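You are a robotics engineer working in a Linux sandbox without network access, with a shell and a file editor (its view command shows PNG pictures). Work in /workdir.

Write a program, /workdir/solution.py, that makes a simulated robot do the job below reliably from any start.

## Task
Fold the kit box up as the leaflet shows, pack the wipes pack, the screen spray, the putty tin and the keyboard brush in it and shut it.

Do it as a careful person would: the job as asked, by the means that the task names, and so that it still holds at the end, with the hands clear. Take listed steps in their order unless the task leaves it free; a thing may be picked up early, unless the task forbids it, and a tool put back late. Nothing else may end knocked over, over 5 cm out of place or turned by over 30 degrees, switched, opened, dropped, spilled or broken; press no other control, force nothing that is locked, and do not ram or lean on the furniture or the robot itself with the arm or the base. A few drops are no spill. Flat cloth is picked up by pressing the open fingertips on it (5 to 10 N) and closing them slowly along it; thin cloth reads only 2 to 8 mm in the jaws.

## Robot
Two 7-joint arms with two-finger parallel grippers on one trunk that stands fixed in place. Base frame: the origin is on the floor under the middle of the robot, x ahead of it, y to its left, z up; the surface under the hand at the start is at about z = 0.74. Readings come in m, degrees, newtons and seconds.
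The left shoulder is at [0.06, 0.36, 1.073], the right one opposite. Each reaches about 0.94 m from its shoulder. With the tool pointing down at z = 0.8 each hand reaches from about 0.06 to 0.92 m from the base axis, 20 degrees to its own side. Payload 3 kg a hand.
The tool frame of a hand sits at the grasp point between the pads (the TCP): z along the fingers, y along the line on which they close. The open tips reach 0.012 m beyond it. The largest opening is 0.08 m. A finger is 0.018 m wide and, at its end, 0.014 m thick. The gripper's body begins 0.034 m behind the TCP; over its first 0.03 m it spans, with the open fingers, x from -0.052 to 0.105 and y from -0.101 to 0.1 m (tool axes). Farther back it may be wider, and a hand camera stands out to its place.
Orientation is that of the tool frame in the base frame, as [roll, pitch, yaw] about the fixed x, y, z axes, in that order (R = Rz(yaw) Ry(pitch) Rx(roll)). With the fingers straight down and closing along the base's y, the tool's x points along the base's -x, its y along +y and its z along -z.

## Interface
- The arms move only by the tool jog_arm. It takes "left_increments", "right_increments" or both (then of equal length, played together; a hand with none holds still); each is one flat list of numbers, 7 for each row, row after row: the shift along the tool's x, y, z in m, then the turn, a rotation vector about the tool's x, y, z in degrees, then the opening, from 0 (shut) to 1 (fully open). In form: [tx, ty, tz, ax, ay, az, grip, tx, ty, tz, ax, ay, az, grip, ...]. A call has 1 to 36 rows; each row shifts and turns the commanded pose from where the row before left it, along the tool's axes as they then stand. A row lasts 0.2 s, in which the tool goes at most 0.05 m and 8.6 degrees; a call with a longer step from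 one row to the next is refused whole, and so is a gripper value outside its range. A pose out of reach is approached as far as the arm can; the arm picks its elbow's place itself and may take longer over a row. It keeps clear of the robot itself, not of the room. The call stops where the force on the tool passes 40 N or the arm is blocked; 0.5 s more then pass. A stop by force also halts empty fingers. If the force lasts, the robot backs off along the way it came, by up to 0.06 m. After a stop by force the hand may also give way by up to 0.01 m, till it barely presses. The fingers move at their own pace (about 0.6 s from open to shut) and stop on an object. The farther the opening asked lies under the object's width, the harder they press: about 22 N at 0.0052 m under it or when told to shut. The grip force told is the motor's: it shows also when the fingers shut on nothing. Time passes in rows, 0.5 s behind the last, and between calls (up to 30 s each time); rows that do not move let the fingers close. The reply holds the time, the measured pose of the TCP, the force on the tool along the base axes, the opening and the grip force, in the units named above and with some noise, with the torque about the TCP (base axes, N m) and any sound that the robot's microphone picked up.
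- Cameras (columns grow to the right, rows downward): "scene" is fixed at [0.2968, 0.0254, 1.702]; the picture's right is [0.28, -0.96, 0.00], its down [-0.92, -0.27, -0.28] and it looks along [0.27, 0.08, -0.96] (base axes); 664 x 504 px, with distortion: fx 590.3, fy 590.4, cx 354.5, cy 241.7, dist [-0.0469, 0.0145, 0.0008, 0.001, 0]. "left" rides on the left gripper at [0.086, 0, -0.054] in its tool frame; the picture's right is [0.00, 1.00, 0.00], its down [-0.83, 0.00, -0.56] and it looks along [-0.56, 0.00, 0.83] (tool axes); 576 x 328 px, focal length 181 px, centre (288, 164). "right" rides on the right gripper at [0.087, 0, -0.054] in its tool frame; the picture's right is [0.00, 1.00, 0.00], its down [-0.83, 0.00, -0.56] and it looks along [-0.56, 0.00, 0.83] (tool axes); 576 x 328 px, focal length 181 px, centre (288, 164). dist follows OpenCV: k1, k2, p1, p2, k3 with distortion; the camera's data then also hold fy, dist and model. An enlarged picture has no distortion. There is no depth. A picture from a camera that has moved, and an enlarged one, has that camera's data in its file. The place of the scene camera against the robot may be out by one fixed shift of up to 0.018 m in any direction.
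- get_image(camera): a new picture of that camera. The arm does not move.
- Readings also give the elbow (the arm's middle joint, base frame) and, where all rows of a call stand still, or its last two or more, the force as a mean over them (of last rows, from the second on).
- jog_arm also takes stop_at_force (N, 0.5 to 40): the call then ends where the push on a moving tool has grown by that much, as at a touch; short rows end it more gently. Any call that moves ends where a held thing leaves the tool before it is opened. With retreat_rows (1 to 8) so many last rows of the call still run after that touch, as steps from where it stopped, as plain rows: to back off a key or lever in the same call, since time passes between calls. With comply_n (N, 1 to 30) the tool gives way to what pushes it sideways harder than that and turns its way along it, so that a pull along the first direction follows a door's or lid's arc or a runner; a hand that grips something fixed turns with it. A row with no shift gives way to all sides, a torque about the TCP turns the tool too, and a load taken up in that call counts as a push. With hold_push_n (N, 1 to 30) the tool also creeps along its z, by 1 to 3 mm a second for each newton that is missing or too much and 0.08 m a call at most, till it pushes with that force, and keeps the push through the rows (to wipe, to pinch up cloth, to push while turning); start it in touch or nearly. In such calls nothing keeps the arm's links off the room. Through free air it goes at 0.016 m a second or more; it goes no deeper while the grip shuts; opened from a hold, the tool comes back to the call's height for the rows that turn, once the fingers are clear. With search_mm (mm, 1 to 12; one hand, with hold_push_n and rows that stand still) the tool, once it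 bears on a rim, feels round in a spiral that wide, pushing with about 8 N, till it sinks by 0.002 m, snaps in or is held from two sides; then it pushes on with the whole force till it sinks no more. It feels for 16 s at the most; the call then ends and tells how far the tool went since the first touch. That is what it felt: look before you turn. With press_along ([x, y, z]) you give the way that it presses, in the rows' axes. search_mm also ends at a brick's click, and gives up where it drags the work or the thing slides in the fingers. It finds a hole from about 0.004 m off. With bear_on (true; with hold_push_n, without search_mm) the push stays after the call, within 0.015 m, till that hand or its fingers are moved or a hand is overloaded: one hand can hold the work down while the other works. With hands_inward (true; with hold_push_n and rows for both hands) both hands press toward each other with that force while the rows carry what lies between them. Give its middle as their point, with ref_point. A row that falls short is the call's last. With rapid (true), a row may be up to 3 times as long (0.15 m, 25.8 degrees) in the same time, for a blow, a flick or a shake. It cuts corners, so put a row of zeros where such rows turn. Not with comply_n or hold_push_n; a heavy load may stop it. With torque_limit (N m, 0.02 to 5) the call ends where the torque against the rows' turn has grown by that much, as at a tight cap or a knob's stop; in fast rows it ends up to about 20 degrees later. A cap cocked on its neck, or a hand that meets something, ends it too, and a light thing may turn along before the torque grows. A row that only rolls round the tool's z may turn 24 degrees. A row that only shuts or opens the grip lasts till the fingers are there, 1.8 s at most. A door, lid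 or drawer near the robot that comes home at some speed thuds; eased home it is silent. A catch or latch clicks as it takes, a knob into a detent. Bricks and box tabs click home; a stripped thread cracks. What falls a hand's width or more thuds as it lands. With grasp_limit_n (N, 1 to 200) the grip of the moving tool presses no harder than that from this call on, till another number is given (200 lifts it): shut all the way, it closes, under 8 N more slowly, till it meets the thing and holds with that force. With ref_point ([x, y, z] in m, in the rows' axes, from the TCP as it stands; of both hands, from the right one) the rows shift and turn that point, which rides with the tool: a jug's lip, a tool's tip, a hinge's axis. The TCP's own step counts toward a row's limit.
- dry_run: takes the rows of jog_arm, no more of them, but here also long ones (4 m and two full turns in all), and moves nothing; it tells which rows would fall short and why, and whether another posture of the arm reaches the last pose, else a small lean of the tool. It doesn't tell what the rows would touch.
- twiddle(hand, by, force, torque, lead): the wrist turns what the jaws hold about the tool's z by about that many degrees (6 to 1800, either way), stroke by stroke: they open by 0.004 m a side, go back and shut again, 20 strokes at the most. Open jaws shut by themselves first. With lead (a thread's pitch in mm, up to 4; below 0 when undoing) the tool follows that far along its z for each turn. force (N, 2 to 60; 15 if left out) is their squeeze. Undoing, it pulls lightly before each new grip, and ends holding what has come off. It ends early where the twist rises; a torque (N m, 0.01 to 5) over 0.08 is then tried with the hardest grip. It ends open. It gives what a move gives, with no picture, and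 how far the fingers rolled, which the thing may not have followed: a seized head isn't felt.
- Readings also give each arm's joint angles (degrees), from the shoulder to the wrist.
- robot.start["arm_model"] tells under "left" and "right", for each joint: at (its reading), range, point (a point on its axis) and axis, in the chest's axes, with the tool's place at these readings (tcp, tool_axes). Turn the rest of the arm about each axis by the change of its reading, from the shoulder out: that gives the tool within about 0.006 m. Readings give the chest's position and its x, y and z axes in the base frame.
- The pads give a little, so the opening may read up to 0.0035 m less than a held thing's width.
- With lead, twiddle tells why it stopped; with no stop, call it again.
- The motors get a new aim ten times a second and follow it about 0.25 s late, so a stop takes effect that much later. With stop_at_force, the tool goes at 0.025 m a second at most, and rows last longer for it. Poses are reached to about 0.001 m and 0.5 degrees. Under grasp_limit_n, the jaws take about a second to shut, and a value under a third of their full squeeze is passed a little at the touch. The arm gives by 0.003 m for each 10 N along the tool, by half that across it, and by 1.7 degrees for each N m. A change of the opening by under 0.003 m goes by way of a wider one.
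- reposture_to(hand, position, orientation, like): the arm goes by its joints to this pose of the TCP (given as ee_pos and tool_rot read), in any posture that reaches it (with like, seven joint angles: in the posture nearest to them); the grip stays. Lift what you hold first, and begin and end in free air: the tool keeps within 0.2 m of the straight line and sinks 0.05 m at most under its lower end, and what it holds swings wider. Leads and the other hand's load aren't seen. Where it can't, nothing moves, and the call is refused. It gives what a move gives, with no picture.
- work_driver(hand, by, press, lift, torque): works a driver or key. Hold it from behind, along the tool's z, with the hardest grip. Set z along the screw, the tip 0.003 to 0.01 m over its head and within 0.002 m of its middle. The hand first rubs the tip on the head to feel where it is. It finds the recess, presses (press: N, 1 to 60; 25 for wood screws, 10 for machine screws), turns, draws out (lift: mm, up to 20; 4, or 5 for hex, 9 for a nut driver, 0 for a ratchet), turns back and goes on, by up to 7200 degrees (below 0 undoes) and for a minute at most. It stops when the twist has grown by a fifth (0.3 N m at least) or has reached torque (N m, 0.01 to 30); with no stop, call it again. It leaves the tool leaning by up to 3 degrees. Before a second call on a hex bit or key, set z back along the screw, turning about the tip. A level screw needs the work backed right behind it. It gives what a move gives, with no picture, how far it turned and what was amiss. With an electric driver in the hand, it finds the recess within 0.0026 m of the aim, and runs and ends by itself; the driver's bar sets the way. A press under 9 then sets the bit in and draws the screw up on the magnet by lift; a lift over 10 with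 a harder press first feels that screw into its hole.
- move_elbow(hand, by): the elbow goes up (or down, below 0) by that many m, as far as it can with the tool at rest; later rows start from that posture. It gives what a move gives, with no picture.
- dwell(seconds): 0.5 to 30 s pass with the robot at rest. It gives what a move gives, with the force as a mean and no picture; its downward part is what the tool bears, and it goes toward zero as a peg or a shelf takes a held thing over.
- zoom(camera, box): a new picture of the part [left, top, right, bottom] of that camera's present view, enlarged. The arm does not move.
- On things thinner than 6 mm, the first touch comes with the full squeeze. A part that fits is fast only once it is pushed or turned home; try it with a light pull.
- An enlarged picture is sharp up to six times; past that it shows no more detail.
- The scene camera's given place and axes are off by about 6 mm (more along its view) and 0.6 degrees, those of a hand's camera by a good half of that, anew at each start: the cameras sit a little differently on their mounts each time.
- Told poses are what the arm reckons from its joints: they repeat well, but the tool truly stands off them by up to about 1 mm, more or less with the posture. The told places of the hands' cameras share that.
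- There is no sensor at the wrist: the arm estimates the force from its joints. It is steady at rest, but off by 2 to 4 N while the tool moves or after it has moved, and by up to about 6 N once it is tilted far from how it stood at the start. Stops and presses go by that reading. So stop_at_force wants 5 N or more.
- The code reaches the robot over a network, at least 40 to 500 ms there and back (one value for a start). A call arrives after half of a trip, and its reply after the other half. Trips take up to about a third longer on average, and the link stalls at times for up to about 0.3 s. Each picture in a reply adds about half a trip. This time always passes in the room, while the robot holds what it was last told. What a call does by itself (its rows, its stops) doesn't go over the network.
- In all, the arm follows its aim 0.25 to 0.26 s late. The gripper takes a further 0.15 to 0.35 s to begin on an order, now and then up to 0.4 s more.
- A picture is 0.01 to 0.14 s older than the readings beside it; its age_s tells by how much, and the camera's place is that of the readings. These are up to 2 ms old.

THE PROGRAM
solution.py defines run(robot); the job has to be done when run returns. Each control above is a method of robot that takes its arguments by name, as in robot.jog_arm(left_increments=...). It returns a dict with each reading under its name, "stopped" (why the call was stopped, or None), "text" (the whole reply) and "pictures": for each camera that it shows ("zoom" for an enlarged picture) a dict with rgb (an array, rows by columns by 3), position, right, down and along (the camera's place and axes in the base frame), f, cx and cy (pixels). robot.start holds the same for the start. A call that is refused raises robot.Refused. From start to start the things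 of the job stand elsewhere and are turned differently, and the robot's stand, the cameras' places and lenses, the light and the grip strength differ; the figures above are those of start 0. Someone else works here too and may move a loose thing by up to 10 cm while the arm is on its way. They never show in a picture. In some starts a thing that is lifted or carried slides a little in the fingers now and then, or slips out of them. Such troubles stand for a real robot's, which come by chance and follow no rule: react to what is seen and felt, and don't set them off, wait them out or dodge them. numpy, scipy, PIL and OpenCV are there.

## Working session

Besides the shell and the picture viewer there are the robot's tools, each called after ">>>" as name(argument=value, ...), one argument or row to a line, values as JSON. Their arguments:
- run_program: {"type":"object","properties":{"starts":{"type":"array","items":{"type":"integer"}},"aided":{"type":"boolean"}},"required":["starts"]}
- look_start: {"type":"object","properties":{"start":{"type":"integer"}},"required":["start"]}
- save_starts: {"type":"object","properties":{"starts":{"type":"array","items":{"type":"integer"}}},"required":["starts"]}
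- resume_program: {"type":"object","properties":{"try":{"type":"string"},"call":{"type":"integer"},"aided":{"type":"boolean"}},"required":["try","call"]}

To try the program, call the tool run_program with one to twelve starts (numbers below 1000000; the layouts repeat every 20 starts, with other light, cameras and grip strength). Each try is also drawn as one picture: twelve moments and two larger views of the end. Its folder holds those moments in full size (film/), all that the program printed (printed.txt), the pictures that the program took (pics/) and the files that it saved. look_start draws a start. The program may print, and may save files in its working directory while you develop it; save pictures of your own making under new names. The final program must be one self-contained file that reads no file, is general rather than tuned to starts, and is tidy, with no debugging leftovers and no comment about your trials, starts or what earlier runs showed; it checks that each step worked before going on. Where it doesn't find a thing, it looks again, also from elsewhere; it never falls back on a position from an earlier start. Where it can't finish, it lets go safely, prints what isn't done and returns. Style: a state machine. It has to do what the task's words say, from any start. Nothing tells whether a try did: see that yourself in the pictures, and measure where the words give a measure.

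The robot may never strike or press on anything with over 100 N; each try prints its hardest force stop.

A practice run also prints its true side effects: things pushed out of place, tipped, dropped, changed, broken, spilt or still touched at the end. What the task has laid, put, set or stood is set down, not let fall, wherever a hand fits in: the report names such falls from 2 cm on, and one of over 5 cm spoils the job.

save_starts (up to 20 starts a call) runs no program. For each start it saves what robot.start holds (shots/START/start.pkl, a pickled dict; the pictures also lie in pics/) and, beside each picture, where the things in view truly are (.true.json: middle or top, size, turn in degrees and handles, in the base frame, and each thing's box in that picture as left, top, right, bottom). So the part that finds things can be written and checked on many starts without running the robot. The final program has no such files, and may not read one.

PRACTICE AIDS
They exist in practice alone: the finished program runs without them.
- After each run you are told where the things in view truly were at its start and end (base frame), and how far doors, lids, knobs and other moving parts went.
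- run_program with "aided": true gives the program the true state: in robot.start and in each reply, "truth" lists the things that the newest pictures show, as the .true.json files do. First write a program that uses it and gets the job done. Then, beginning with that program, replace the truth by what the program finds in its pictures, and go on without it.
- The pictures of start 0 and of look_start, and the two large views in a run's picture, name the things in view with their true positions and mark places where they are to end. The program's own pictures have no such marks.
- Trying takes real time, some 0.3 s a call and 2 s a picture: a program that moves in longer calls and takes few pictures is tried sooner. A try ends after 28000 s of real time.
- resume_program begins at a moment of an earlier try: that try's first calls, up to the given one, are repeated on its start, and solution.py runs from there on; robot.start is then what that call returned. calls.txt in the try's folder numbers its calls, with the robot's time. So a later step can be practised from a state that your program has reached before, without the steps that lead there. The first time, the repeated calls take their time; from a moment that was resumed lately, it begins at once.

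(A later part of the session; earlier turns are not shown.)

```bash
cd /workdir; cat dev/e36.py; echo ----; cat tmp/t2.py; echo ----; cat tmp/t5.py; echo ---; cat tmp/p.sh; echo ---; cat tmp/top.py; ls runs | tail -5; ls shots/1 shots/1/pics
```

```text
def run(robot):
    b = resumed(robot)
    b.zoom_at(b.P(0, 0, 0), 0.11); b.box()
    h = 'left'; hx = 78.8; L = 49.5; p = 38
    for sg, G, g0 in ((1, 16, -0.8), (-1, 22, -0.8)):
        def f(g, w, z, cmd=None):
            return at(b, (sg * (hx - p), 0, z), Ry(-sg * g) @ TRV(1), (0, -sg * (w / 2 + 14.3), 12), w if cmd is None else cmd)
        b.go(left=[f(g0, 76, 70), f(g0, 76, 12), f(g0, 76, 4)], settle=1, grasp_limit_n=200)
        press(b, h, 28); z = 4 + (b.cmd[h][0][2] - f(g0, 76, 4)[0][2]) * 1000
        b.log(f'pressed {z:.1f}'); print('     ', b.Rb.T @ b.last['left_wrist_torque'] * 100)
        b.go(left=[f(g0, 75, z, 0)], settle=4, grasp_limit_n=G); b.log('shut'); print('     ', b.Rb.T @ b.last['left_wrist_torque'] * 100, b.last['left_grasp_force'])
        for g, w in ((0.5, 74), (2, 74), (4, 74), (8, 73), (16, 71), (25, 67)):
            b.go(left=[f(g, w, z, 0)], settle=1); b.log(f'g{g}'); print('     ', b.Rb.T @ b.last['left_wrist_torque'] * 100, b.last['left_grasp_force'])
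            if b.last['left_width'] < 0.06: break
        b.go(left=[f(g, 78, 0), f(10, 80, 10), f(0, 80, 70)], settle=1); b.log('rel'); b.box()
----
import sys; sys.path.insert(0, 'tmp')
from ik import *
np.set_printoptions(precision=0)
def axes(h, q):
    m = model(h); R = np.eye(3); out = []
    for i in range(7):
        out.append(R @ unit(m['axis'][i])); R = R @ rot(m['axis'][i], q[i] - m['at'][i])
    return out
def segs(h, q, side=-1):
    p, R, P = fk(h, q); A = axes(h, q); W = P[4]; f = A[4] * np.sign(A[4] @ (P[3] - W)); s = A[5] * side; x, y, z = R.T
    return dict(fore=(W + f * 0.36, W + f * 0.24, 0.06), strut=(W + f * 0.2 + s * 0.075, W + s * 0.09, 0.035), j6=(W - s * 0.02, W + s * 0.08, 0.05),
                wrist=(W, p - z * 0.207, 0.048), flange=(p - z * 0.24, p - z * 0.11, 0.046),
                bar=(p - z * 0.064 + y * 0.072, p - z * 0.064 - y * 0.072, 0.033), cam=(p - z * 0.06 - x * 0.025, p - z * 0.06 + x * 0.078, 0.03))
def sd(a, b):
    t = np.linspace(0, 1, 15)[:, None]; A = a[0] + t * (a[1] - a[0]); B = b[0] + t * (b[1] - b[0])
    return np.linalg.norm(A[:, None] - B[None], axis=2).min() - a[2] - b[2]
def near(ql, qr, n=3, sl=-1, sr=-1):
    L, R = segs('left', ql, sl), segs('right', qr, sr)
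    return sorted((round(sd(L[a], R[b]) * 1000), a, b) for a in L for b in R)[:n]
if __name__ == '__main__':
    print(model('right')['axis'][5], model('left')['axis'][5])
    for ql, qr in (([-21.8,77.3,68.3,82.2,-73.8,71,-130.6], [40.9,46.1,11,100.2,-13.8,35.5,65.9]), ([-37.9,76.8,65.7,98.4,-79.5,64.5,-131.1], [35.3,30.4,12.9,110.9,-10.3,39.7,60.4]), ([48.8, 44.5, -39.1, 89.1, 31.7, 57.8, 118.8], [32.4, 16.1, 15.6, 125.5, -7.1, 39.1, 59.0]),
        ([-11.8, 51.2, 30.1, 99.7, -38.0, 39.4, -147.8], [38.6, 28.5, 8.1, 114.6, -6.4, 37.4, 57.9]), ([61.1, 31.7, -28.1, 137.0, -38.0, -4.8, 71.2], [9.6, 61.7, 33.3, 73.4, -17.4, 68.9, -133.4])):
        for s in (-1, 1): print(s, near(ql, qr, 3, s, s))
----
import sys; sys.path.insert(0, 'tmp')
from t2 import *
def swivel(h, P):
    S, E, W = P[0], P[3], P[4]
    u = unit(W - S); e = E - S; e = unit(e - u * (e @ u)); up = unit(np.array([0, 0, 1]) - u * u[2]); side = np.cross(up, u)
    return math.degrees(math.atan2(e @ side, e @ up)) * (1 if h == 'left' else -1)
def iks(h, p, R, sw):
    m = model(h); lo, hi = np.array(m['range']).T
    yaw = math.degrees(math.atan2(-R[1, 0], -R[0, 0])) * (1 if h == 'left' else -1)
    if yaw > 100: yaw -= 360
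    q0 = np.array([20 - sw * 0.8, 45, sw * 1.1, 120, -sw, 40, np.clip(45 + yaw, -200, 110)], float)
    def res(q):
        pp, RR, P = fk(h, q)
        return np.r_[(pp - p) * 1000, np.degrees(Rot.from_matrix(R.T @ RR).as_rotvec()) * 2, swivel(h, P) - sw]
    s = least_squares(res, q0, bounds=(lo + 3, hi - 3), max_nfev=60)
    return s.x, np.linalg.norm(s.fun[:6])
def W(box, pt, R, tp=(0, 0, 12)):
    x, y, yaw = box; Rb = Rz(yaw)
    return np.array([x, y, 740]) / 1000 + Rb @ (np.asarray(pt, float) - R @ np.asarray(tp, float)) / 1000, Rb @ R
if __name__ == '__main__':
  for box in ((562, 36, -6), (562, -30, 15), (400, -70, 10), (430, -30, 10), (450, 150, 10)):
    for sw in (10, 30, 45):
        out = []
        qr, er = iks('right', *W(box, (0, 150, 3), TRV(-1)), sw)
        for sg in (-1, 1):
            for x, z in ((115, 7), (50, 20)):
                ql, el = iks('left', *W(box, (sg * x, 255, z), Ry(sg * 12) @ Rx(-15) @ TRV(1), (0, sg * 40, 12)), sw)
                out.append((near(ql, qr, 1)[0], round(el)))
        print(box, sw, out, ql, qr, fk('left', ql)[2][3] * 1000)
---
#!/bin/bash
# print the newest run's log
d=$(ls -d /workdir/runs/* | tail -1); echo $d
cut -c1-${1:-230} $d/printed.txt | sed -e 's/fw=.. //' -e 's/iw=.. //' -e 's/lfe=.. //' -e 's/rfe=.. //' -e 's/wt=.. //' -e 's/[lr]s=89 //g'
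tail -1 $d/calls.txt; date
---
import pickle, json, numpy as np, cv2, glob
tiles = []
for s in range(20):
    st = pickle.load(open(f'shots/{s}/start.pkl', 'rb')); c = st['pictures']['scene']
    ys, xs = np.meshgrid(np.arange(0.6, -0.5, -0.0035), np.arange(1.0, 0.15, -0.0035))
    P = np.stack([xs, ys, np.full_like(xs, 0.74)], -1) - c['position']
    d = P @ c['along']; a = P @ c['right'] / d; b = P @ c['down'] / d
    k = c.get('dist', [0] * 5); r2 = a * a + b * b; f = 1 + k[0] * r2 + k[1] * r2 * r2
    o = cv2.remap(np.ascontiguousarray(c['rgb'][..., ::-1]), (c['cx'] + c['f'] * a * f).astype('f4'), (c['cy'] + c['f'] * b * f).astype('f4'), cv2.INTER_LINEAR)
    for x in (0.3, 0.5, 0.7): 
        for y in (-0.2, 0, 0.2, 0.4): cv2.circle(o, (int((0.6 - y) / 0.0035), int((1 - x) / 0.0035)), 2 if y else 3, (255, 255, 0), -1)
    cv2.putText(o, str(s), (4, 18), 0, 0.6, (0, 255, 255), 2); tiles.append(o)
cv2.imwrite('tmp/a.png', np.vstack([np.hstack(tiles[i:i + 5]) for i in range(0, 20, 5)]))
052_start1
053_start1
054_start1
055_start1
056_start1
shots/1:
pics
start.pkl

shots/1/pics:
000_left.json
000_left.png
000_left.true.json
000_right.json
000_right.png
000_right.true.json
000_scene.json
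000_scene.png
000_scene.true.json
```

View /workdir/start0/pics/000_scene.png

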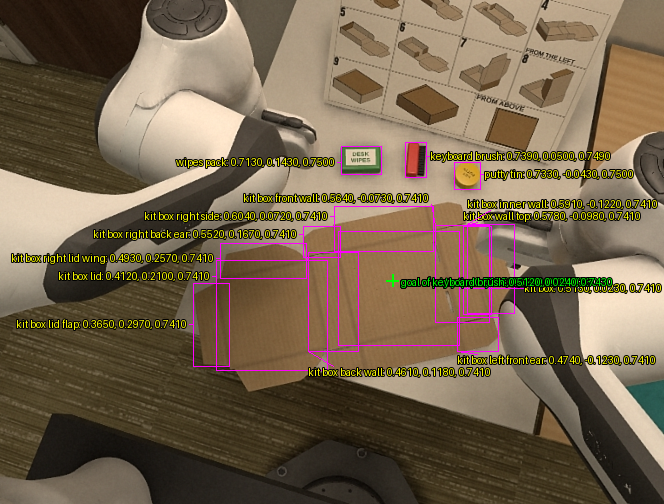

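```bash
cd /workdir; python3 tmp/top.py; cat shots/1/pics/000_scene.true.json | head -c 3000; cat tmp/ik.py
```

```text
{"time_s": 0.0, "things": [{"name": "kit box", "centre": [0.563, 0.041, 0.741], "size": [0.158, 0.168, 0.003], "yaw": -6.0, "tilt": 0, "foot_top_z": [0.74, 0.743], "box": [305, 246, 397, 335]}, {"name": "wipes pack", "centre": [0.794, 0.116, 0.75], "size": [0.07, 0.046, 0.02], "yaw": 81.0, "tilt": 0, "foot_top_z": [0.74, 0.76], "box": [306, 168, 342, 195]}, {"name": "kit box inside", "top": [0.563, 0.043, 0.743], "size": [0.131, 0.131], "yaw": -6.0}, {"name": "screen spray", "centre": [0.781, 0.29, 0.75], "size": [0.03, 0.083, 0.02], "yaw": 24.0, "tilt": 0, "foot_top_z": [0.74, 0.76], "box": [225, 170, 264, 193]}, {"name": "putty tin", "centre": [0.743, -0.104, 0.75], "size": [0.044, 0.044, 0.021], "yaw": -140.0, "tilt": 0, "foot_top_z": [0.74, 0.761], "box": [414, 199, 436, 221]}, {"name": "keyboard brush", "centre": [0.803, -0.006, 0.749], "size": [0.06, 0.032, 0.018], "yaw": -148.0, "tilt": 0, "foot_top_z": [0.74, 0.758], "box": [368, 167, 393, 197]}, {"name": "kit box inner wall", "centre": [0.546, -0.122, 0.741], "handles": [[0.544, -0.138, 0.741]], "moves": "turns", "axis": [-0.99, 0.11, 0.0], "pivot": [0.549, -0.098, 0.741], "now": 0.0, "shut_open": [90.0, 0.0], "box": [412, 266, 445, 340]}, {"name": "kit box wall top", "centre": [0.549, -0.095, 0.741], "moves": "turns", "axis": [-0.99, 0.11, 0.0], "pivot": [0.549, -0.091, 0.741], "now": -0.0, "shut_open": [90.0, 0.0], "box": [409, 265, 422, 338]}, {"name": "kit box front wall", "centre": [0.552, -0.067, 0.741], "moves": "turns", "axis": [-0.99, 0.11, 0.0], "pivot": [0.554, -0.042, 0.741], "now": -0.0, "shut_open": [90.0, 0.0], "box": [385, 259, 421, 340]}, {"name": "kit box left front ear", "centre":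 [0.449, -0.057, 0.741], "handles": [[0.456, -0.081, 0.741]], "moves": "turns", "axis": [-0.99, 0.11, 0.0], "pivot": [0.451, -0.028, 0.741], "now": -0.0, "shut_open": [90.0, 0.0], "box": [380, 336, 412, 361]}, {"name": "kit box lid", "centre": [0.586, 0.252, 0.741], "moves": "turns", "axis": [0.99, -0.11, 0.0], "pivot": [0.577, 0.174, 0.741], "now": 0.0, "shut_open": [90.0, 0.0], "box": [210, 236, 295, 315]}, {"name": "kit box lid flap", "centre": [0.596, 0.351, 0.741], "handles": [[0.598, 0.364, 0.741]], "moves": "turns", "axis": [0.99, -0.11, 0.0], "pivot": [0.594, 0.331, 0.741], "now": 0.0, "shut_open": [90.0, 0.0], "box": [197, 254, 219, 296]}, {"name": "kit box right front ear", "centre": [0.655, -0.079, 0.741], "handles": [[0.648, -0.101, 0.741]], "moves": "turns", "axis": [-0.99, 0.11, 0.0], "pivot": [0.658, -0.05, 0.741], "now": -0.0, "shut_open": [90.0, 0.0], "box": [396, 238, 426, 263]}, {"name": "kit box right lid wing", "centre": [0.679, 0.246, 0.741], "handles": [[0.694, 0.255, 0.741]], "moves": "turns", "axis": [-0.11, -0.99, 0.0], "pivot": [0.66, 0.245, 0.741], "now": 0.0, "shut_open": [90.0, 0.0], "box": [231, 216, 294, 244]}, {"name": "kit box left lid wing", "centre": [0.493, 0.265, 0.741], "handles": [[0.48, 0.278, 0.741]], "moves": "turns", "axis": [0.11, 0.99, 0.0], "pivotimport pickle, sys, numpy as np, math
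sys.path.insert(0, '/workdir/dev')
from lib0 import *
from scipy.optimize import least_squares
st = pickle.load(open('/workdir/shots/0/start.pkl', 'rb'))
CH = np.array(st['chest position'])
def model(h): return st['arm_model'][h]
def fk(h, q):
    m = model(h); R = np.eye(3); p = np.zeros(3); pts = []
    J = m['joints'] if 'joints' in m else None
    for i in range(7):
        ax, pt, a0 = (J[i]['axis'], J[i]['point'], J[i]['at']) if J else (m['axis'][i], m['point'][i], m['at'][i])
        pt = np.array(pt); pts.append(R @ pt + p + CH)
        r = rot(ax, q[i] - a0); p = p + R @ (pt - r @ pt); R = R @ r
    return R @ np.array(m['tcp']) + p + CH, R @ np.array(m['tool_axes']).T, pts
if __name__ == '__main__':
    print(model('left')); print(fk('left', st['left_joint angles'])[:2], st['left_ee_pos'])

def ik(h, p, R, q0=None, pull=0.0005):
    m = model(h); lo, hi = np.array(m['range']).T
    q0 = np.array(m['at']) if q0 is None else np.array(q0)
    def res(q):
        pp, RR, _ = fk(h, q)
        return np.r_[(pp - p) * 1000, np.degrees(Rot.from_matrix(R.T @ RR).as_rotvec()) * 2, pull * 20 * (q - q0) * [0, 0, 1, 0, 0.3, 0, 0]]
    s = least_squares(res, np.clip(q0, lo + 3.1, hi - 3.1), bounds=(lo + 3, hi - 3), max_nfev=60)
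    return s.x, np.linalg.norm(s.fun[:6])
```

View /workdir/tmp/a.png

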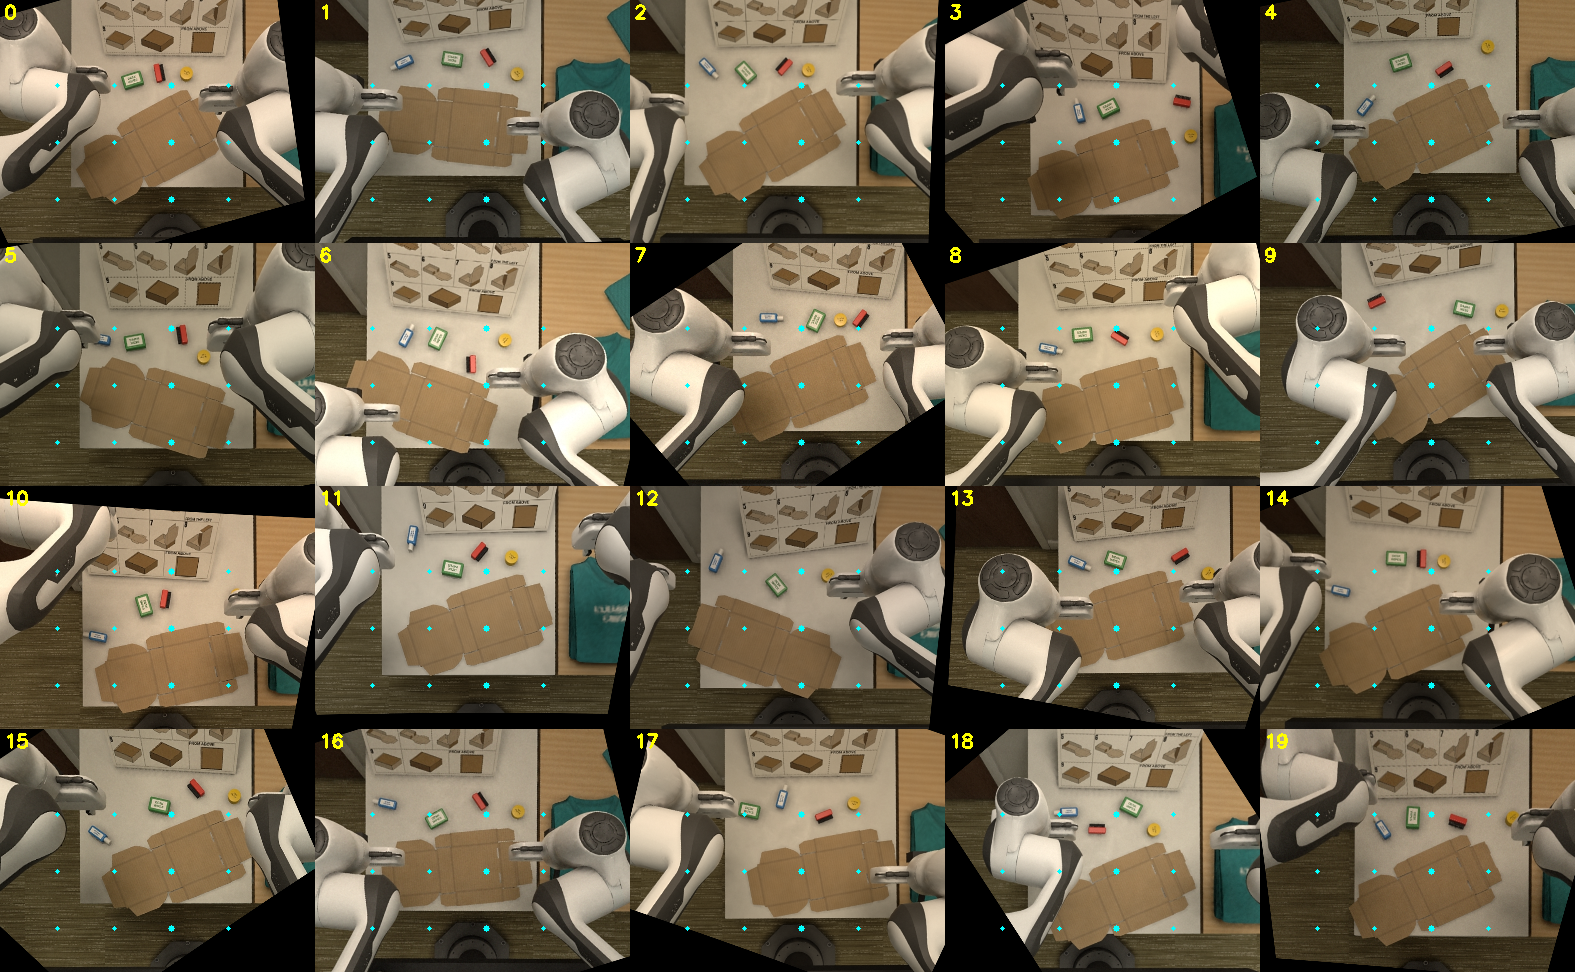

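```bash
cd /workdir; for i in 2 3 4 5; do echo "--- e$i"; cat dev/e$i.py | cut -c1-200 | head -24; done; ls runs | head -14; for d in runs/00[3-7]*; do echo $d; cut -c1-150 $d/printed.txt | head -12; done
```

```text
--- e2
def run(robot):
    b = Bot(robot); b.scene = robot.start['pictures']['scene']; b.box()
    RH = b.F([0, math.sin(0.6), -math.cos(0.6)], x=[0, 1, 0])
    RH = b.F([0, math.sin(0.5), -math.cos(0.5)], x=[0, -1, 0])
    Y = 50
    def toe(x, z, beta):
        c, s_ = cs(beta)
        R = b.F([s_, 0, -c], x=[1, 0, 0])
        return (b.P(-x, Y, z) - R @ [0.0088, 0, 0.012], R)
    b.go(right=[(b.P(0, -120, 200), RH, 1), (b.P(15, -68, 21), RH, 1)], left=[(b.P(-150, 150, 200), b.F([0, 0, -1], x=[0, 1, 0]), 0), (*toe(135, 100, 0), 0)], settle=2)
    r = b.go(left=toe(135, 3, 0)); print(r['left_joint angles'], r['right_joint angles'])
    b.zoom_at(b.P(-100, 20, 0), 0.08); b.log('ready')
    b.go(right=(b.P(15, -68, 5), RH), step=0.001, stop_at_force=5)
    b.go(right=[(None, None)] * 8, hold_push_n=27, bear_on=True, press_along=list(RH.T @ [0, 0, -1]))
    b.go(left=toe(135, -5, 0), step=0.001, stop_at_force=5)
    z = b.B(b.pose('left')[0])[2] - 12 + 0.2
    b.go(left=toe(130, z, 0), settle=2); b.log('up')
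    ang = lambda: b.now['kit box left side']['now']
    pts = [toe(130, z, 0)] * 7
    for a, be in ((4, 8), (8, 16), (12, 24), (16, 26), (22, 26), (36, 26)):
        c, s_ = cs(a)
        pts.append(toe(130 - 49.5 * (1 - c), z + 49.5 * s_ * 0.9, be))
    b.go(left=pts, step=0.0015, turn=3, hold_push_n=13, press_along=[1, 0, 0]); b.log('pry')
    if ang() < 15: return
--- e3
def run(robot):
    b = Bot(robot); b.scene = robot.start['pictures']['scene']; b.box()
    b.zoom_at(b.P(0, 0, 0), 0.14)
    RL = b.F([0, 0, -1], x=[-1, 0, 0]); RR = b.F([0, 0, -1], x=[1, 0, 0])
    b.go(right=[(b.P(100, -150, 200), b.F([0, 0, -1], x=[0, -1, 0]), 0), (b.P(145, -10, 150), RR, 0)], left=[(b.P(-100, 200, 200), RL, 0), (b.P(-145, 10, 150), RL, 0)])
    r = b.go(left=(b.P(-143, 10, 15), RL), right=(b.P(143, -10, 15), RR), settle=2); b.log('ready'); print(r['left_joint angles'], r['right_joint angles'])
    b.zoom_at(b.P(0, 0, 0), 0.2)
    b.go(left=(b.P(-143, 10, 5), RL), step=0.001, stop_at_force=5)
    b.go(right=(b.P(143, -10, 5), RR), step=0.001, stop_at_force=5)
    zl = b.B(b.pose('left')[0])[2] + 0.3; zr = b.B(b.pose('right')[0])[2] + 0.3
    def both(x, dz, beta=0):
        c, s_ = cs(beta)
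        return dict(left=(b.P(-x, 10, zl + dz), b.F([s_, 0, -c], x=[-1, 0, 0])), right=(b.P(x, -10, zr + dz), b.F([-s_, 0, -c], x=[1, 0, 0])))
    def path(pts): 
        w = [both(*p) for p in pts]
        return dict(left=[k['left'] for k in w], right=[k['right'] for k in w])
    b.go(**both(139, 0), settle=2); b.log('near')
    b.go(**both(135, 0), step=0.001, settle=2); b.log('135')
    b.go(**both(133, 0), step=0.001, settle=2); b.log('133')
    for a in (5, 10, 15, 20, 30):
        c, s_ = cs(a)
        b.go(**both(133 - 49.5 * (1 - c), 49.5 * s_ * 0.9), step=0.002, settle=2); b.log(f'a{a}')
    if b.now['kit box right side']['now'] < 10: return
    for x, z, be in ((118, 26, 0), (108, 28, 5), (98, 28, 10), (92, 28, 15)):
--- e4
def run(robot):
    b = Bot(robot); b.Rb = rot([0, 0, 1], -6); b.ob = np.array([0.563, 0.041, 0.74])
    Y = 50
    def toe(x, z, beta):
        c, s_ = cs(beta)
        R = b.F([s_, 0, -c], x=[1, 0, 0])
        return (b.P(-x, Y, z) - R @ [0.0088, 0, 0.012], R)
    b.log('start'); z = 0.3
    ang = lambda: b.now['kit box left side']['now']
    pts = [toe(130, z, 0)] * 10
    for a, be in ((4, 8), (8, 16), (12, 24), (16, 26), (22, 26), (27, 26)):
        c, s_ = cs(a)
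        pts.append(toe(130 - 49.5 * (1 - c), z + 49.5 * s_ * 0.9, be))
    b.go(left=pts, step=0.001, turn=3, hold_push_n=16, press_along=[1, 0, 0], bear_on=True); b.log('pry')
    p = b.B(b.pose('left')[0])
    b.go(left=(b.P(*(p + [18, 0, 3])), None), step=0.006, settle=2); b.log('in')
    b.go(left=toe(135, 14, 20), step=0.005, settle=2); b.log('back')
    if ang() < 15: return
    def at(a, r=35):
        c, s_ = cs(a)
        return toe(-b.B(b.now['kit box']['centre'])[0] + 78.8 + r * c + 1.5 * s_, max(13, 1.5 + r * s_ - 1.5 * c), 20)
    for top in (90, 120, 150):
        for a in range(45, top + 1, 15):
            b.go(left=at(a), step=0.004, settle=2)
--- e5
def run(robot):
    b = Bot(robot); b.scene = robot.start['pictures']['scene']; b.box()
    b.zoom_at(b.P(0, 0, 0), 0.14)
    c, s_ = cs(33)
    RH = b.F([0, -s_, -c], x=[0, 1, 0])
    for sg in (-1, 1):
        name = 'kit box left side' if sg < 0 else 'kit box right side'
        ang = lambda: b.now[name]['now']
        Y = -25; W = 40; E = W / 2 + 10
        def toe(x, z, beta=0, psi=0, lift=0):
            """x: distance of the leading toe from the middle, z: height of the lower toe"""
            R = rot([0, 0, 1], psi) @ rot([1, 0, 0], math.degrees(math.asin(lift / 2 / E))) @ rot([0, 1, 0], sg * beta) @ frame([0, 0, -1], x=[-1, 0, 0])
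            T = np.array([R @ [8.6 * sg, e, 12] for e in (-E, E)])
            return (b.P(sg * (x - (sg * T[:, 0]).min()), Y, z - T[:, 2].min()), b.Rb @ R, W / 80)
        b.go(left=[(b.P(0, 120, 150), RH, 1), (b.P(-sg * 10, 35, 21), RH, 1)], right=[(b.P(sg * 100, -60, 150), None, W / 80), toe(140, 100)], settle=2)
        psi = 5 * sg
        b.go(left=(b.P(-sg * 10, 35, 5), RH), step=0.001, stop_at_force=5)
        b.go(left=[(None, None)] * 8, hold_push_n=20, bear_on=True, press_along=list(RH.T @ [0, 0, -1]))
        r = b.go(right=toe(133, 3, 0, psi)); print(r['left_joint angles'], r['right_joint angles'])
        b.take(robot.zoom(camera='right', box=[100, 0, 476, 214])); b.log('ready')
        if name not in b.now: b.zoom_at(b.P(sg * 100, 0, 0), 0.08)
        b.go(right=toe(133, -5, 0, psi), step=0.001, stop_at_force=5)
        z0 = b.B(b.pose('right')[0])[2] - 12 + 0.1
        b.go(right=toe(131, z0, 0, psi), settle=2); f0 = b.Rb.T @ b.force('right'); b.log('up')
002_start1
003_start1
004_start1
005_start1
006_start1
007_start1
008_start1
009_start1
010_start1
011_start1
012_start1
013_start1
014_start1
015_start1
runs/003_start1
t: 6.1
left_ee_pos: [0.5908, 0.494, 1.0394]
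left_tool_rot: [180.0, 0.0, -179.9]
left_ft_force: [-0.3, -0.9, 0.9]
left_mean force: [-0.16, -0.8, 0.75]
left_wrist_torque: [0.13, 0.05, -0.05]
left_width: 0.08
left_grasp_force: 0.1
left_joint angles: [-5.9, 1.8, -8.3, 121.2, 0.3, 57.0, -14.3]
left_elbow: [0.15, 0.381, 1.386]
right_ee_pos: [0.5012, -0.0005, 1.0006]
right_tool_rot: [89.9, -0.1, 179.8]
runs/004_start1
ready t=5 | L [-0.1 74.7 40.5] F[ 1.5 -1.1  0. ] w0 | R [150.4 -70.2  39.5] F[ 0.7 -0.2  0.7] w0 |  box[0. 0. 1.] yaw-6 tilt0
 t=5 | L [-0.1 74.7 40.5] F[ 1.5 -1.1  0. ] w0 | R [150.4 -70.2  39.5] F[ 0.7 -0.2  0.7] w0 |  box[0. 0. 1.] yaw-6 tilt0
   ! ["stopped in row 6 (left hand): the force on the tool changed by as much as was asked; the commanded pose now lies on the row's line, as far alon
L touch t=7 | L [ 0.4 74.9 17.6] F[1.6 1.1 1.5] w0 | R [150.3 -70.1  39.8] F[0.3 0.1 1.1] w0 |  box[1.  0.1 1. ] yaw-6 tilt0
L bear t=10 | L [ 0.8 73.6 17.5] F[-1.2  2.7 11.3] w0 | R [150.1 -70.1  39.9] F[0.1 0.3 1. ] w0 |  box[1.  0.1 1. ] yaw-6 tilt0
   ! ["stopped in row 7 (right hand): the force on the tool changed by as much as was asked; the commanded pose now lies on the row's line, as far alo
R touch t=12 | L [ 0.9 73.6 17.4] F[-1.4  2.7 11.5] w0 | R [149.6 -70.7  12. ] F[-1.6 -0.2  1.5] w0 |  box[1.  0.1 1. ] yaw-6 tilt0
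R up t=13 | L [ 0.9 73.5 17.4] F[-1.5  2.5 11.7] w0 | R [150.2 -69.7  12.3] F[-1.5  0.5  1.1] w0 |  box[1.  0.1 1. ] yaw-6 tilt0
R in 140 t=15 | L [ 1.  73.5 17.4] F[-1.8  2.4 11.6] w0 | R [140.7 -69.7  12.8] F[0.2 0.  1.1] w0 |  box[1.  0.1 1. ] yaw-6 tilt0
R in 138 t=16 | L [ 1.  73.4 17.4] F[-1.4  2.6 11.7] w0 | R [138.3 -69.5  12.9] F[0.6 0.4 0.7] w0 |  box[ 1.1 -0.9  1. ] yaw-6 tilt0
R in 137 t=18 | L [ 1.  73.4 17.4] F[-1.4  2.9 11.7] w0 | R [137.7 -69.8  13.1] F[ 2.3 -0.1  0.6] w0 |  box[ 1.1 -0.9  1. ] yaw-6 tilt0
R in 136 t=19 | L [ 1.  73.1 17.4] F[-2.4  3.4 11.3] w0 | R [137.1 -70.2  13.2] F[ 3.4 -0.6  0.4] w0 |  box[ 1.1 -0.9  1. ] yaw-6 tilt0
runs/005_start1
ready t=5 | L [ 0.1 70.  30.1] F[ 1.6 -1.1  0.4] w80 | R [150.1 -64.8  29.5] F[ 0.4 -0.4  0.9] w0 |  box[0. 0. 1.] yaw-6 tilt0
R up t=13 | L [ 2.4 67.  17.5] F[-2.   5.5 24.9] w80 | R [140.1 -64.7  12.5] F[0.3 0.4 0.6] w0 |  box[ 2.2 -1.8  1. ] yaw-6 tilt0
press t=15 | L [ 2.5 66.8 17.3] F[-2.2  5.3 25.2] w80 | R [138.  -66.2  12.9] F[ 6.1 -1.4  1.2] w0 | rs=0 box[ 2.3 -2.8  1. ] yaw-6 tilt0
lift t=17 | L [ 2.4 66.6 17.3] F[-1.7  5.3 25.2] w80 | R [137.5 -66.7  15. ] F[ 4.5 -1.1  0.2] w0 | rs=3 box[ 1.3 -2.9  1. ] yaw-6 tilt0
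lift t=18 | L [ 2.4 66.5 17.3] F[-1.3  5.2 25.1] w80 | R [137.1 -66.2  18.2] F[ 4.6 -0.3 -1.9] w0 | rs=5 box[ 1.3 -2.9  1. ] yaw-7 tilt0
lift t=20 | L [ 2.2 66.1 17.5] F[-3.   5.1 25.2] w80 | R [134.7 -65.   21.3] F[ 0.6 -0.5 -0.5] w0 | rs=1 box[ 1.3 -2.9  1. ] yaw-7 tilt0
lift t=21 | L [ 2.3 66.  17.5] F[-3.1  4.8 25. ] w80 | R [129.1 -65.1  24.2] F[ 0.2 -0.1  0. ] w0 | rs=1 box[ 1.4 -3.9  1. ] yaw-7 tilt0
away t=24 | L [ 2.3 65.9 17.5] F[-3.   4.3 25.1] w80 | R [159.1 -65.5  60.4] F[ 1.2 -0.6  0.5] w0 | rs=1 box[ 1.4 -3.9  1. ] yaw-7 tilt0
dwell t=30 | L [ 2.4 65.8 17.5] F[-2.7  4.1 25. ] w80 | R [159.2 -65.4  60.5] F[ 1.4 -0.8  0.5] w0 | rs=1 box[ 1.4 -3.9  1. ] yaw-7 tilt0
runs/006_start1
ready t=5 | L [ 0.4 69.9 30.1] F[ 1.6 -1.1  0.2] w80 | R [149.6 -60.   29.9] F[ 0.3 -0.2  0.7] w0 |  box[0. 0. 1.] yaw-6 tilt0
   ! ['stops so far: 1, the hardest at 40 N', 'stopped in row 5 (right hand): the force on the tool passed its limit at 40 N (the readings are from af
   ! ['stops so far: 1, the hardest at 40 N']
R up t=13 | L [ 1.7 69.3 17.9] F[ 0.5 -0.1  3.3] w80 | R [139.3 -58.9  12.3] F[0.2 0.  0.8] w0 |  box[2.  0.2 1. ] yaw-6 tilt0
   ! ['stops so far: 1, the hardest at 40 N']
press t=15 | L [ 1.2 70.  17.8] F[-1.5  1.   3.7] w80 | R [121.4 -60.3  12.2] F[ 3.5 -1.3  1.3] w0 |  box[-10.8   6.9   1. ] yaw-11 tilt0
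   ! ['stops so far: 1, the hardest at 40 N']
lift t=16 | L [ 1.1 69.9 17.8] F[-0.7  1.3  3.3] w80 | R [117.7 -59.9  12.9] F[ 2.8 -1.6  0. ] w0 | rs=1 box[-13.    8.7   1. ] yaw-12 tilt0
   ! ['stops so far: 1, the hardest at 40 N']
lift t=18 | L [ 1.  69.8 17.8] F[-0.9  1.7  2.8] w80 | R [113.4 -59.2  15.8] F[ 2.3 -0.9 -1.3] w0 | rs=2 box[-16.3  11.4   1. ] yaw-14 tilt0
   ! ['stops so far: 1, the hardest at 40 N']
lift t=19 | L [ 1.2 69.7 17.8] F[-1.7  1.2  1.9] w80 | R [108.8 -58.7  18.3] F[ 0.9 -1.2  0.1] w0 | rs=1 box[-19.4  12.    1. ] yaw-15 tilt0
runs/007_start1
ready t=5 | L [ 0.4 70.1 21.3] F[ 1.7 -1.1  0.2] w80 | R [145.  -60.1  14.3] F[ 0.3 -0.3  0.8] w0 |  box[0. 0. 1.] yaw-6 tilt0
R up t=14 | L [ 1.1 69.8 17.4] F[-5.4 -0.1 28.5] w80 | R [140.  -60.1  12.8] F[-1.5  0.2  1.3] w0 |  box[1.  0.1 1. ] yaw-6 tilt0
press t=16 | L [ 0.6 69.4 17.4] F[-6.4 -0.1 29.3] w80 | R [134.5 -62.   13.6] F[10.5 -1.2  1.1] w0 | rs=2 box[-1.  -0.1  1. ] yaw-7 tilt0
lift t=17 | L [ 0.6 69.7 17.2] F[-7.1  0.9 27.7] w80 | R [134.1 -62.6  15.2] F[12.1 -3.1  0.2] w0 | rs=3 box[-1.  -0.1  1. ] yaw-7 tilt0
lift t=18 | L [ 0.6 69.7 17.2] F[-7.1  0.9 27.7] w80 | R [133.6 -62.3  17.1] F[11.6 -2.3 -0.8] w0 | rs=6 box[-1.  -0.1  1. ] yaw-7 tilt0
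lift t=20 | L [ 0.6 69.7 17.2] F[-7.6  0.6 27.8] w80 | R [133.5 -62.4  19.3] F[11.1 -2.2 -1.1] w0 | rs=8 box[-2.  -0.2  1. ] yaw-7 tilt0
lift t=21 | L [ 0.6 69.6 17.2] F[-7.7  0.4 27. ] w80 | R [132.9 -62.   21.4] F[11.5 -2.5 -1.1] w0 | rs=10 box[-2.  -0.2  1. ] yaw-7 tilt0
lift t=22 | L [ 0.5 69.6 17.2] F[-7.6  0.4 26.9] w80 | R [132.3 -61.8  23.6] F[10.6 -1.5 -1. ] w0 | rs=12 box[-2.  -0.2  1. ] yaw-7 tilt0
lift t=24 | L [ 0.5 69.5 17.2] F[-7.6 -0.1 26.7] w80 | R [131.6 -61.8  25.2] F[11.6 -1.2 -1. ] w0 | rs=13 box[-2.  -0.2  1. ] yaw-7 tilt0
lift t=25 | L [ 0.7 69.6 17.2] F[-7.  -0.1 27.4] w80 | R [128.5 -60.   26.9] F[1.3 0.  0.7] w0 |  box[-2.  -0.2  1. ] yaw-7 tilt0
away t=28 | L [ 1.2 69.4 17.6] F[-5.3 -0.2 26.4] w80 | R [160.1 -59.6  60.1] F[ 0.3 -0.3 -0.3] w0 |  box[-1.  -0.1  1. ] yaw-7 tilt0
dwell t=34 | L [ 1.4 69.4 17.6] F[-4.9 -0.6 26.5] w80 | R [160.1 -59.5  60.1] F[ 0.4 -0.4 -0.2] w0 |  box[0. 0. 1.] yaw-7 tilt0
```

```bash
cd /workdir; cat > tmp/t7.py <<'EOF'
import pickle, json, numpy as np, cv2, glob, math
np.set_printoptions(precision=0, suppress=True, linewidth=200)
def rect(c, xs, ys, z=0.74):
    Y, X = np.meshgrid(ys, xs)
    P = np.stack([X, Y, np.full_like(X, z)], -1) - c['position']
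    d = P @ c['along']; a = P @ c['right'] / d; b = P @ c['down'] / d
    k = c.get('dist', [0] * 5); r2 = a * a + b * b; f = 1 + k[0] * r2 + k[1] * r2 * r2
    return cv2.remap(np.ascontiguousarray(c['rgb']), (c['cx'] + c['f'] * a * f).astype('f4'), (c['cy'] + c['f'] * b * f).astype('f4'), cv2.INTER_LINEAR)
EDGE = {0: 187, 1: 175, 2: 185, 3: 214, 4: 173, 5: 448-243, 6: 451-243, 7: 431-243, 8: 441-243, 9: 428-243, 10: 707-486, 11: 675-486, 12: 689-486, 13: 668-486, 14: 686-486, 15: 903-729, 16: 911-729, 17: 919-729, 18: 935-729, 19: 936-729}
LEFT = {0: 71, 1: 369-315, 2: 686-630, 3: 1031-945, 4: 1345-1260, 5: 80, 6: 368-315, 7: 733-630, 8: 1030-945, 9: 1370-1260, 10: 83, 11: 382-315, 12: 701-630, 13: 1059-945, 14: 1325-1260, 15: 80, 16: 380-315, 17: 725-630, 18: 1055-945, 19: 1354-1260}
for s in range(20):
    T = {}
    for f in glob.glob(f'shots/{s}/pics/*.true.json'):
        for t in json.load(open(f))['things']: T[t['name']] = t
    bx = T['kit box']; c = np.array(bx['centre'][:2]) * 1000; yaw = bx['yaw']; m = 1
    if abs(yaw) > 90: m = -1
    a = math.radians(yaw); ex = np.array([math.cos(a), math.sin(a)]) * m; ey = np.array([-math.sin(a), math.cos(a)])
    xe = 1000 - EDGE[s] * 3.5; yl = 600 - LEFT[s] * 3.5
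    W = lambda x, y: c + x * ex + y * ey
    print(s, f'yaw {yaw:4.0f} edge {xe:.0f} inside:', np.array([W(*p)[0] - xe for p in ((-128, -70), (-128, 70), (-88, 175), (-88, 250), (-112, 190), (-60, 331), (0, 335))]), 'left', np.array([yl - W(*p)[1] for p in ((0, 335), (58, 331))]),
      ' '.join(f"{n.split()[-1][:3]}{np.array([(np.array(T[n]['centre'][:2]) * 1000 - c) @ e for e in (ex, ey)])}" for n in ('wipes pack', 'screen spray', 'putty tin', 'keyboard brush') if n in T))
EOF
python3 tmp/t7.py; python3 -c "
import pickle; st=pickle.load(open('shots/0/start.pkl','rb')); print(st['arm_model']); print(st.keys())"
```

```text
0 yaw   28 edge 346 inside: [ 87.  22.   8. -28. -21. -41.  10.] left [33.  9.] pac[233.  12.] spr[292. 131.] tin[ 163. -162.] bru[212. -82.]
1 yaw   -6 edge 388 inside: [ 41.  56. 106. 114.  84. 150. 211.] left [37. 47.] pac[222.  99.] spr[191. 270.] tin[ 194. -125.] bru[244. -22.]
2 yaw   30 edge 352 inside: [100.  30.  12. -26. -16. -42.   8.] left [70. 44.] pac[257.  29.] spr[329. 132.] tin[ 156. -162.] bru[210. -97.]
3 yaw   18 edge 251 inside: [71. 28. 33. 10.  6. 12. 67.] left [ -7. -21.] pac[196. -17.] spr[222.  82.] tin[  12. -257.] bru[ 139. -270.]
4 yaw   25 edge 394 inside: [ 75.  16.   8. -24. -20. -33.  20.] left [32. 11.] pac[258.  38.] spr[177. 204.] tin[ 181. -255.] bru[175. -89.]
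5 yaw  -18 edge 282 inside: [-10.  33. 104. 127.  86. 179. 237.] left [26. 48.] pac[183. 209.] spr[155. 331.] tin[206. -30.] bru[258.  65.]
6 yaw  -19 edge 272 inside: [ 21.  67. 139. 163. 121. 216. 274.] left [-54. -32.] pac[220.  86.] spr[196. 188.] tin[ 290. -134.] bru[175. -52.]
7 yaw   22 edge 342 inside: [82. 29. 27. -1. -1. -6. 49.] left [-31. -49.] pac[198. -70.] spr[266.  67.] tin[ 167. -150.] bru[ 145. -217.]
8 yaw   15 edge 307 inside: [ 20. -16.  -4. -24. -31. -18.  39.] left [ -4. -15.] pac[258.  87.] spr[238. 204.] tin[ 192. -160.] bru[217. -36.]
9 yaw   32 edge 352 inside: [121.  47.  25. -15.  -3. -34.  15.] left [ -8. -35.] pac[ 162. -162.] spr[244. 180.] tin[  85. -266.] bru[348.  77.]
10 yaw   12 edge 226 inside: [53. 24. 41. 25. 14. 36. 94.] left [52. 44.] pac[231. 117.] spr[164. 306.] tin[ 195. -201.] bru[238.  40.]
11 yaw   18 edge 338 inside: [94. 51. 57. 34. 29. 35. 91.] left [77. 63.] pac[207.  82.] spr[349. 182.] tin[ 180. -118.] bru[233. -23.]
12 yaw  161 edge 290 inside: [70. 25. 28.  4.  1.  4. 59.] left [465. 480.] pac[215.  39.] spr[ 229. -183.] tin[304. 194.] bru[294. 298.]
13 yaw   17 edge 363 inside: [79. 38. 46. 24. 18. 27. 83.] left [-59. -72.] pac[202.  12.] spr[226. 133.] tin[  62. -276.] bru[ 148. -206.]
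14 yaw   24 edge 300 inside: [ 87.  30.  23.  -7.  -5. -14.  39.] left [15. -4.] pac[253. -41.] spr[233. 183.] tin[ 179. -185.] bru[ 219. -120.]
15 yaw   22 edge 391 inside: [ 73.  20.  18. -10. -10. -15.  40.] left [104.  86.] pac[207.  51.] spr[188. 279.] tin[ 140. -200.] bru[216. -87.]
16 yaw    6 edge 363 inside: [14. -1. 28. 20.  3. 40. 99.] left [19. 17.] pac[180. 123.] spr[253. 295.] tin[ 175. -159.] bru[228. -35.]
17 yaw   10 edge 335 inside: [ 62.  38.  59.  46.  33.  59. 118.] left [91. 84.] pac[259. 285.] spr[289. 163.] tin[221. -75.] bru[196.  34.]
18 yaw   22 edge 279 inside: [ 78.  25.  23.  -5.  -5. -10.  45.] left [-23. -41.] pac[272. -83.] spr[341. 132.] tin[ 170. -125.] bru[247.  53.]
19 yaw   25 edge 276 inside: [113.  54.  46.  14.  18.   5.  58.] left [14. -6.] pac[244.   4.] spr[258. 116.] tin[ 100. -301.] bru[ 169. -128.]
{'left': {'at': [6.82, 0.71, 4.29, 129.54, -0.08, 49.78, 11.2], 'range': [[-164.0, 164.0], [-99.0, 99.0], [-164.0, 164.0], [6.0, 174.0], [-164.0, 164.0], [-33.0, 179.0], [-209.0, 119.0]], 'point': [[0.06, 0.36, 0.0], [0.06, 0.36, 0.0], [0.0639, 0.3595, 0.316], [0.1449, 0.3436, 0.315], [0.4847, 0.2767, 0.1298], [0.4847, 0.2767, 0.1298], [0.571, 0.2597, 0.0228]], 'axis': [[0.0, 0.0, -1.0], [0.1187, 0.9929, 0.0], [-0.0124, 0.0015, -0.9999], [0.1927, 0.9813, -0.0009], [-0.7488, 0.1477, 0.6461], [0.1936, 0.9811, 0.0001], [0.0006, -0.0002, 1.0]], 'slides': [False, False, False, False, False, False, False], 'tcp': [0.5709, 0.2597, -0.0772], 'tool_axes': [[-1.0, -0.0007, 0.0006], [-0.0007, 1.0, 0.0002], [-0.0006, 0.0002, -1.0]]}, 'right': {'at': [19.77, -6.66, 5.56, 130.58, 0.8, 56.17, 24.88], 'range': [[-164.0, 164.0], [-99.0, 99.0], [-164.0, 164.0], [6.0, 174.0], [-164.0, 164.0], [-33.0, 179.0], [-209.0, 119.0]], 'point': [[0.06, -0.36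, 0.0], [0.06, -0.36, 0.0], [0.0255, -0.3724, 0.3139], [0.0995, -0.3373, 0.3234], [0.4299, -0.183, 0.1774], [0.4299, -0.183, 0.1774], [0.5096, -0.1461, 0.0702]], 'axis': [[0.0, 0.0, 1.0], [-0.3382, 0.9411, 0.0], [-0.1092, -0.0392, 0.9932], [-0.4272, 0.9041, -0.0112], [0.7527, 0.3487, -0.5584], [-0.4202, 0.9075, 0.0003], [-0.0019, -0.0005, -1.0]], 'slides': [False, False, False, False, False, False, False], 'tcp': [0.5094, -0.1462, -0.0298], 'tool_axes': [[-1.0, 0.0006, 0.0019], [0.0006, 1.0, -0.0005], [-0.0019, -0.0005, -1.0]]}}
dict_keys(['stopped', 'text', 't', 'left_ee_pos', 'left_tool_rot', 'left_ft_force', 'left_wrist_torque', 'left_width', 'left_grasp_force', 'left_joint angles', 'left_elbow', 'right_ee_pos', 'right_tool_rot', 'right_ft_force', 'right_wrist_torque', 'right_width', 'right_grasp_force', 'right_joint angles', 'right_elbow', 'chest position', 'chest axes', 'pictures', 'arm_model'])
```

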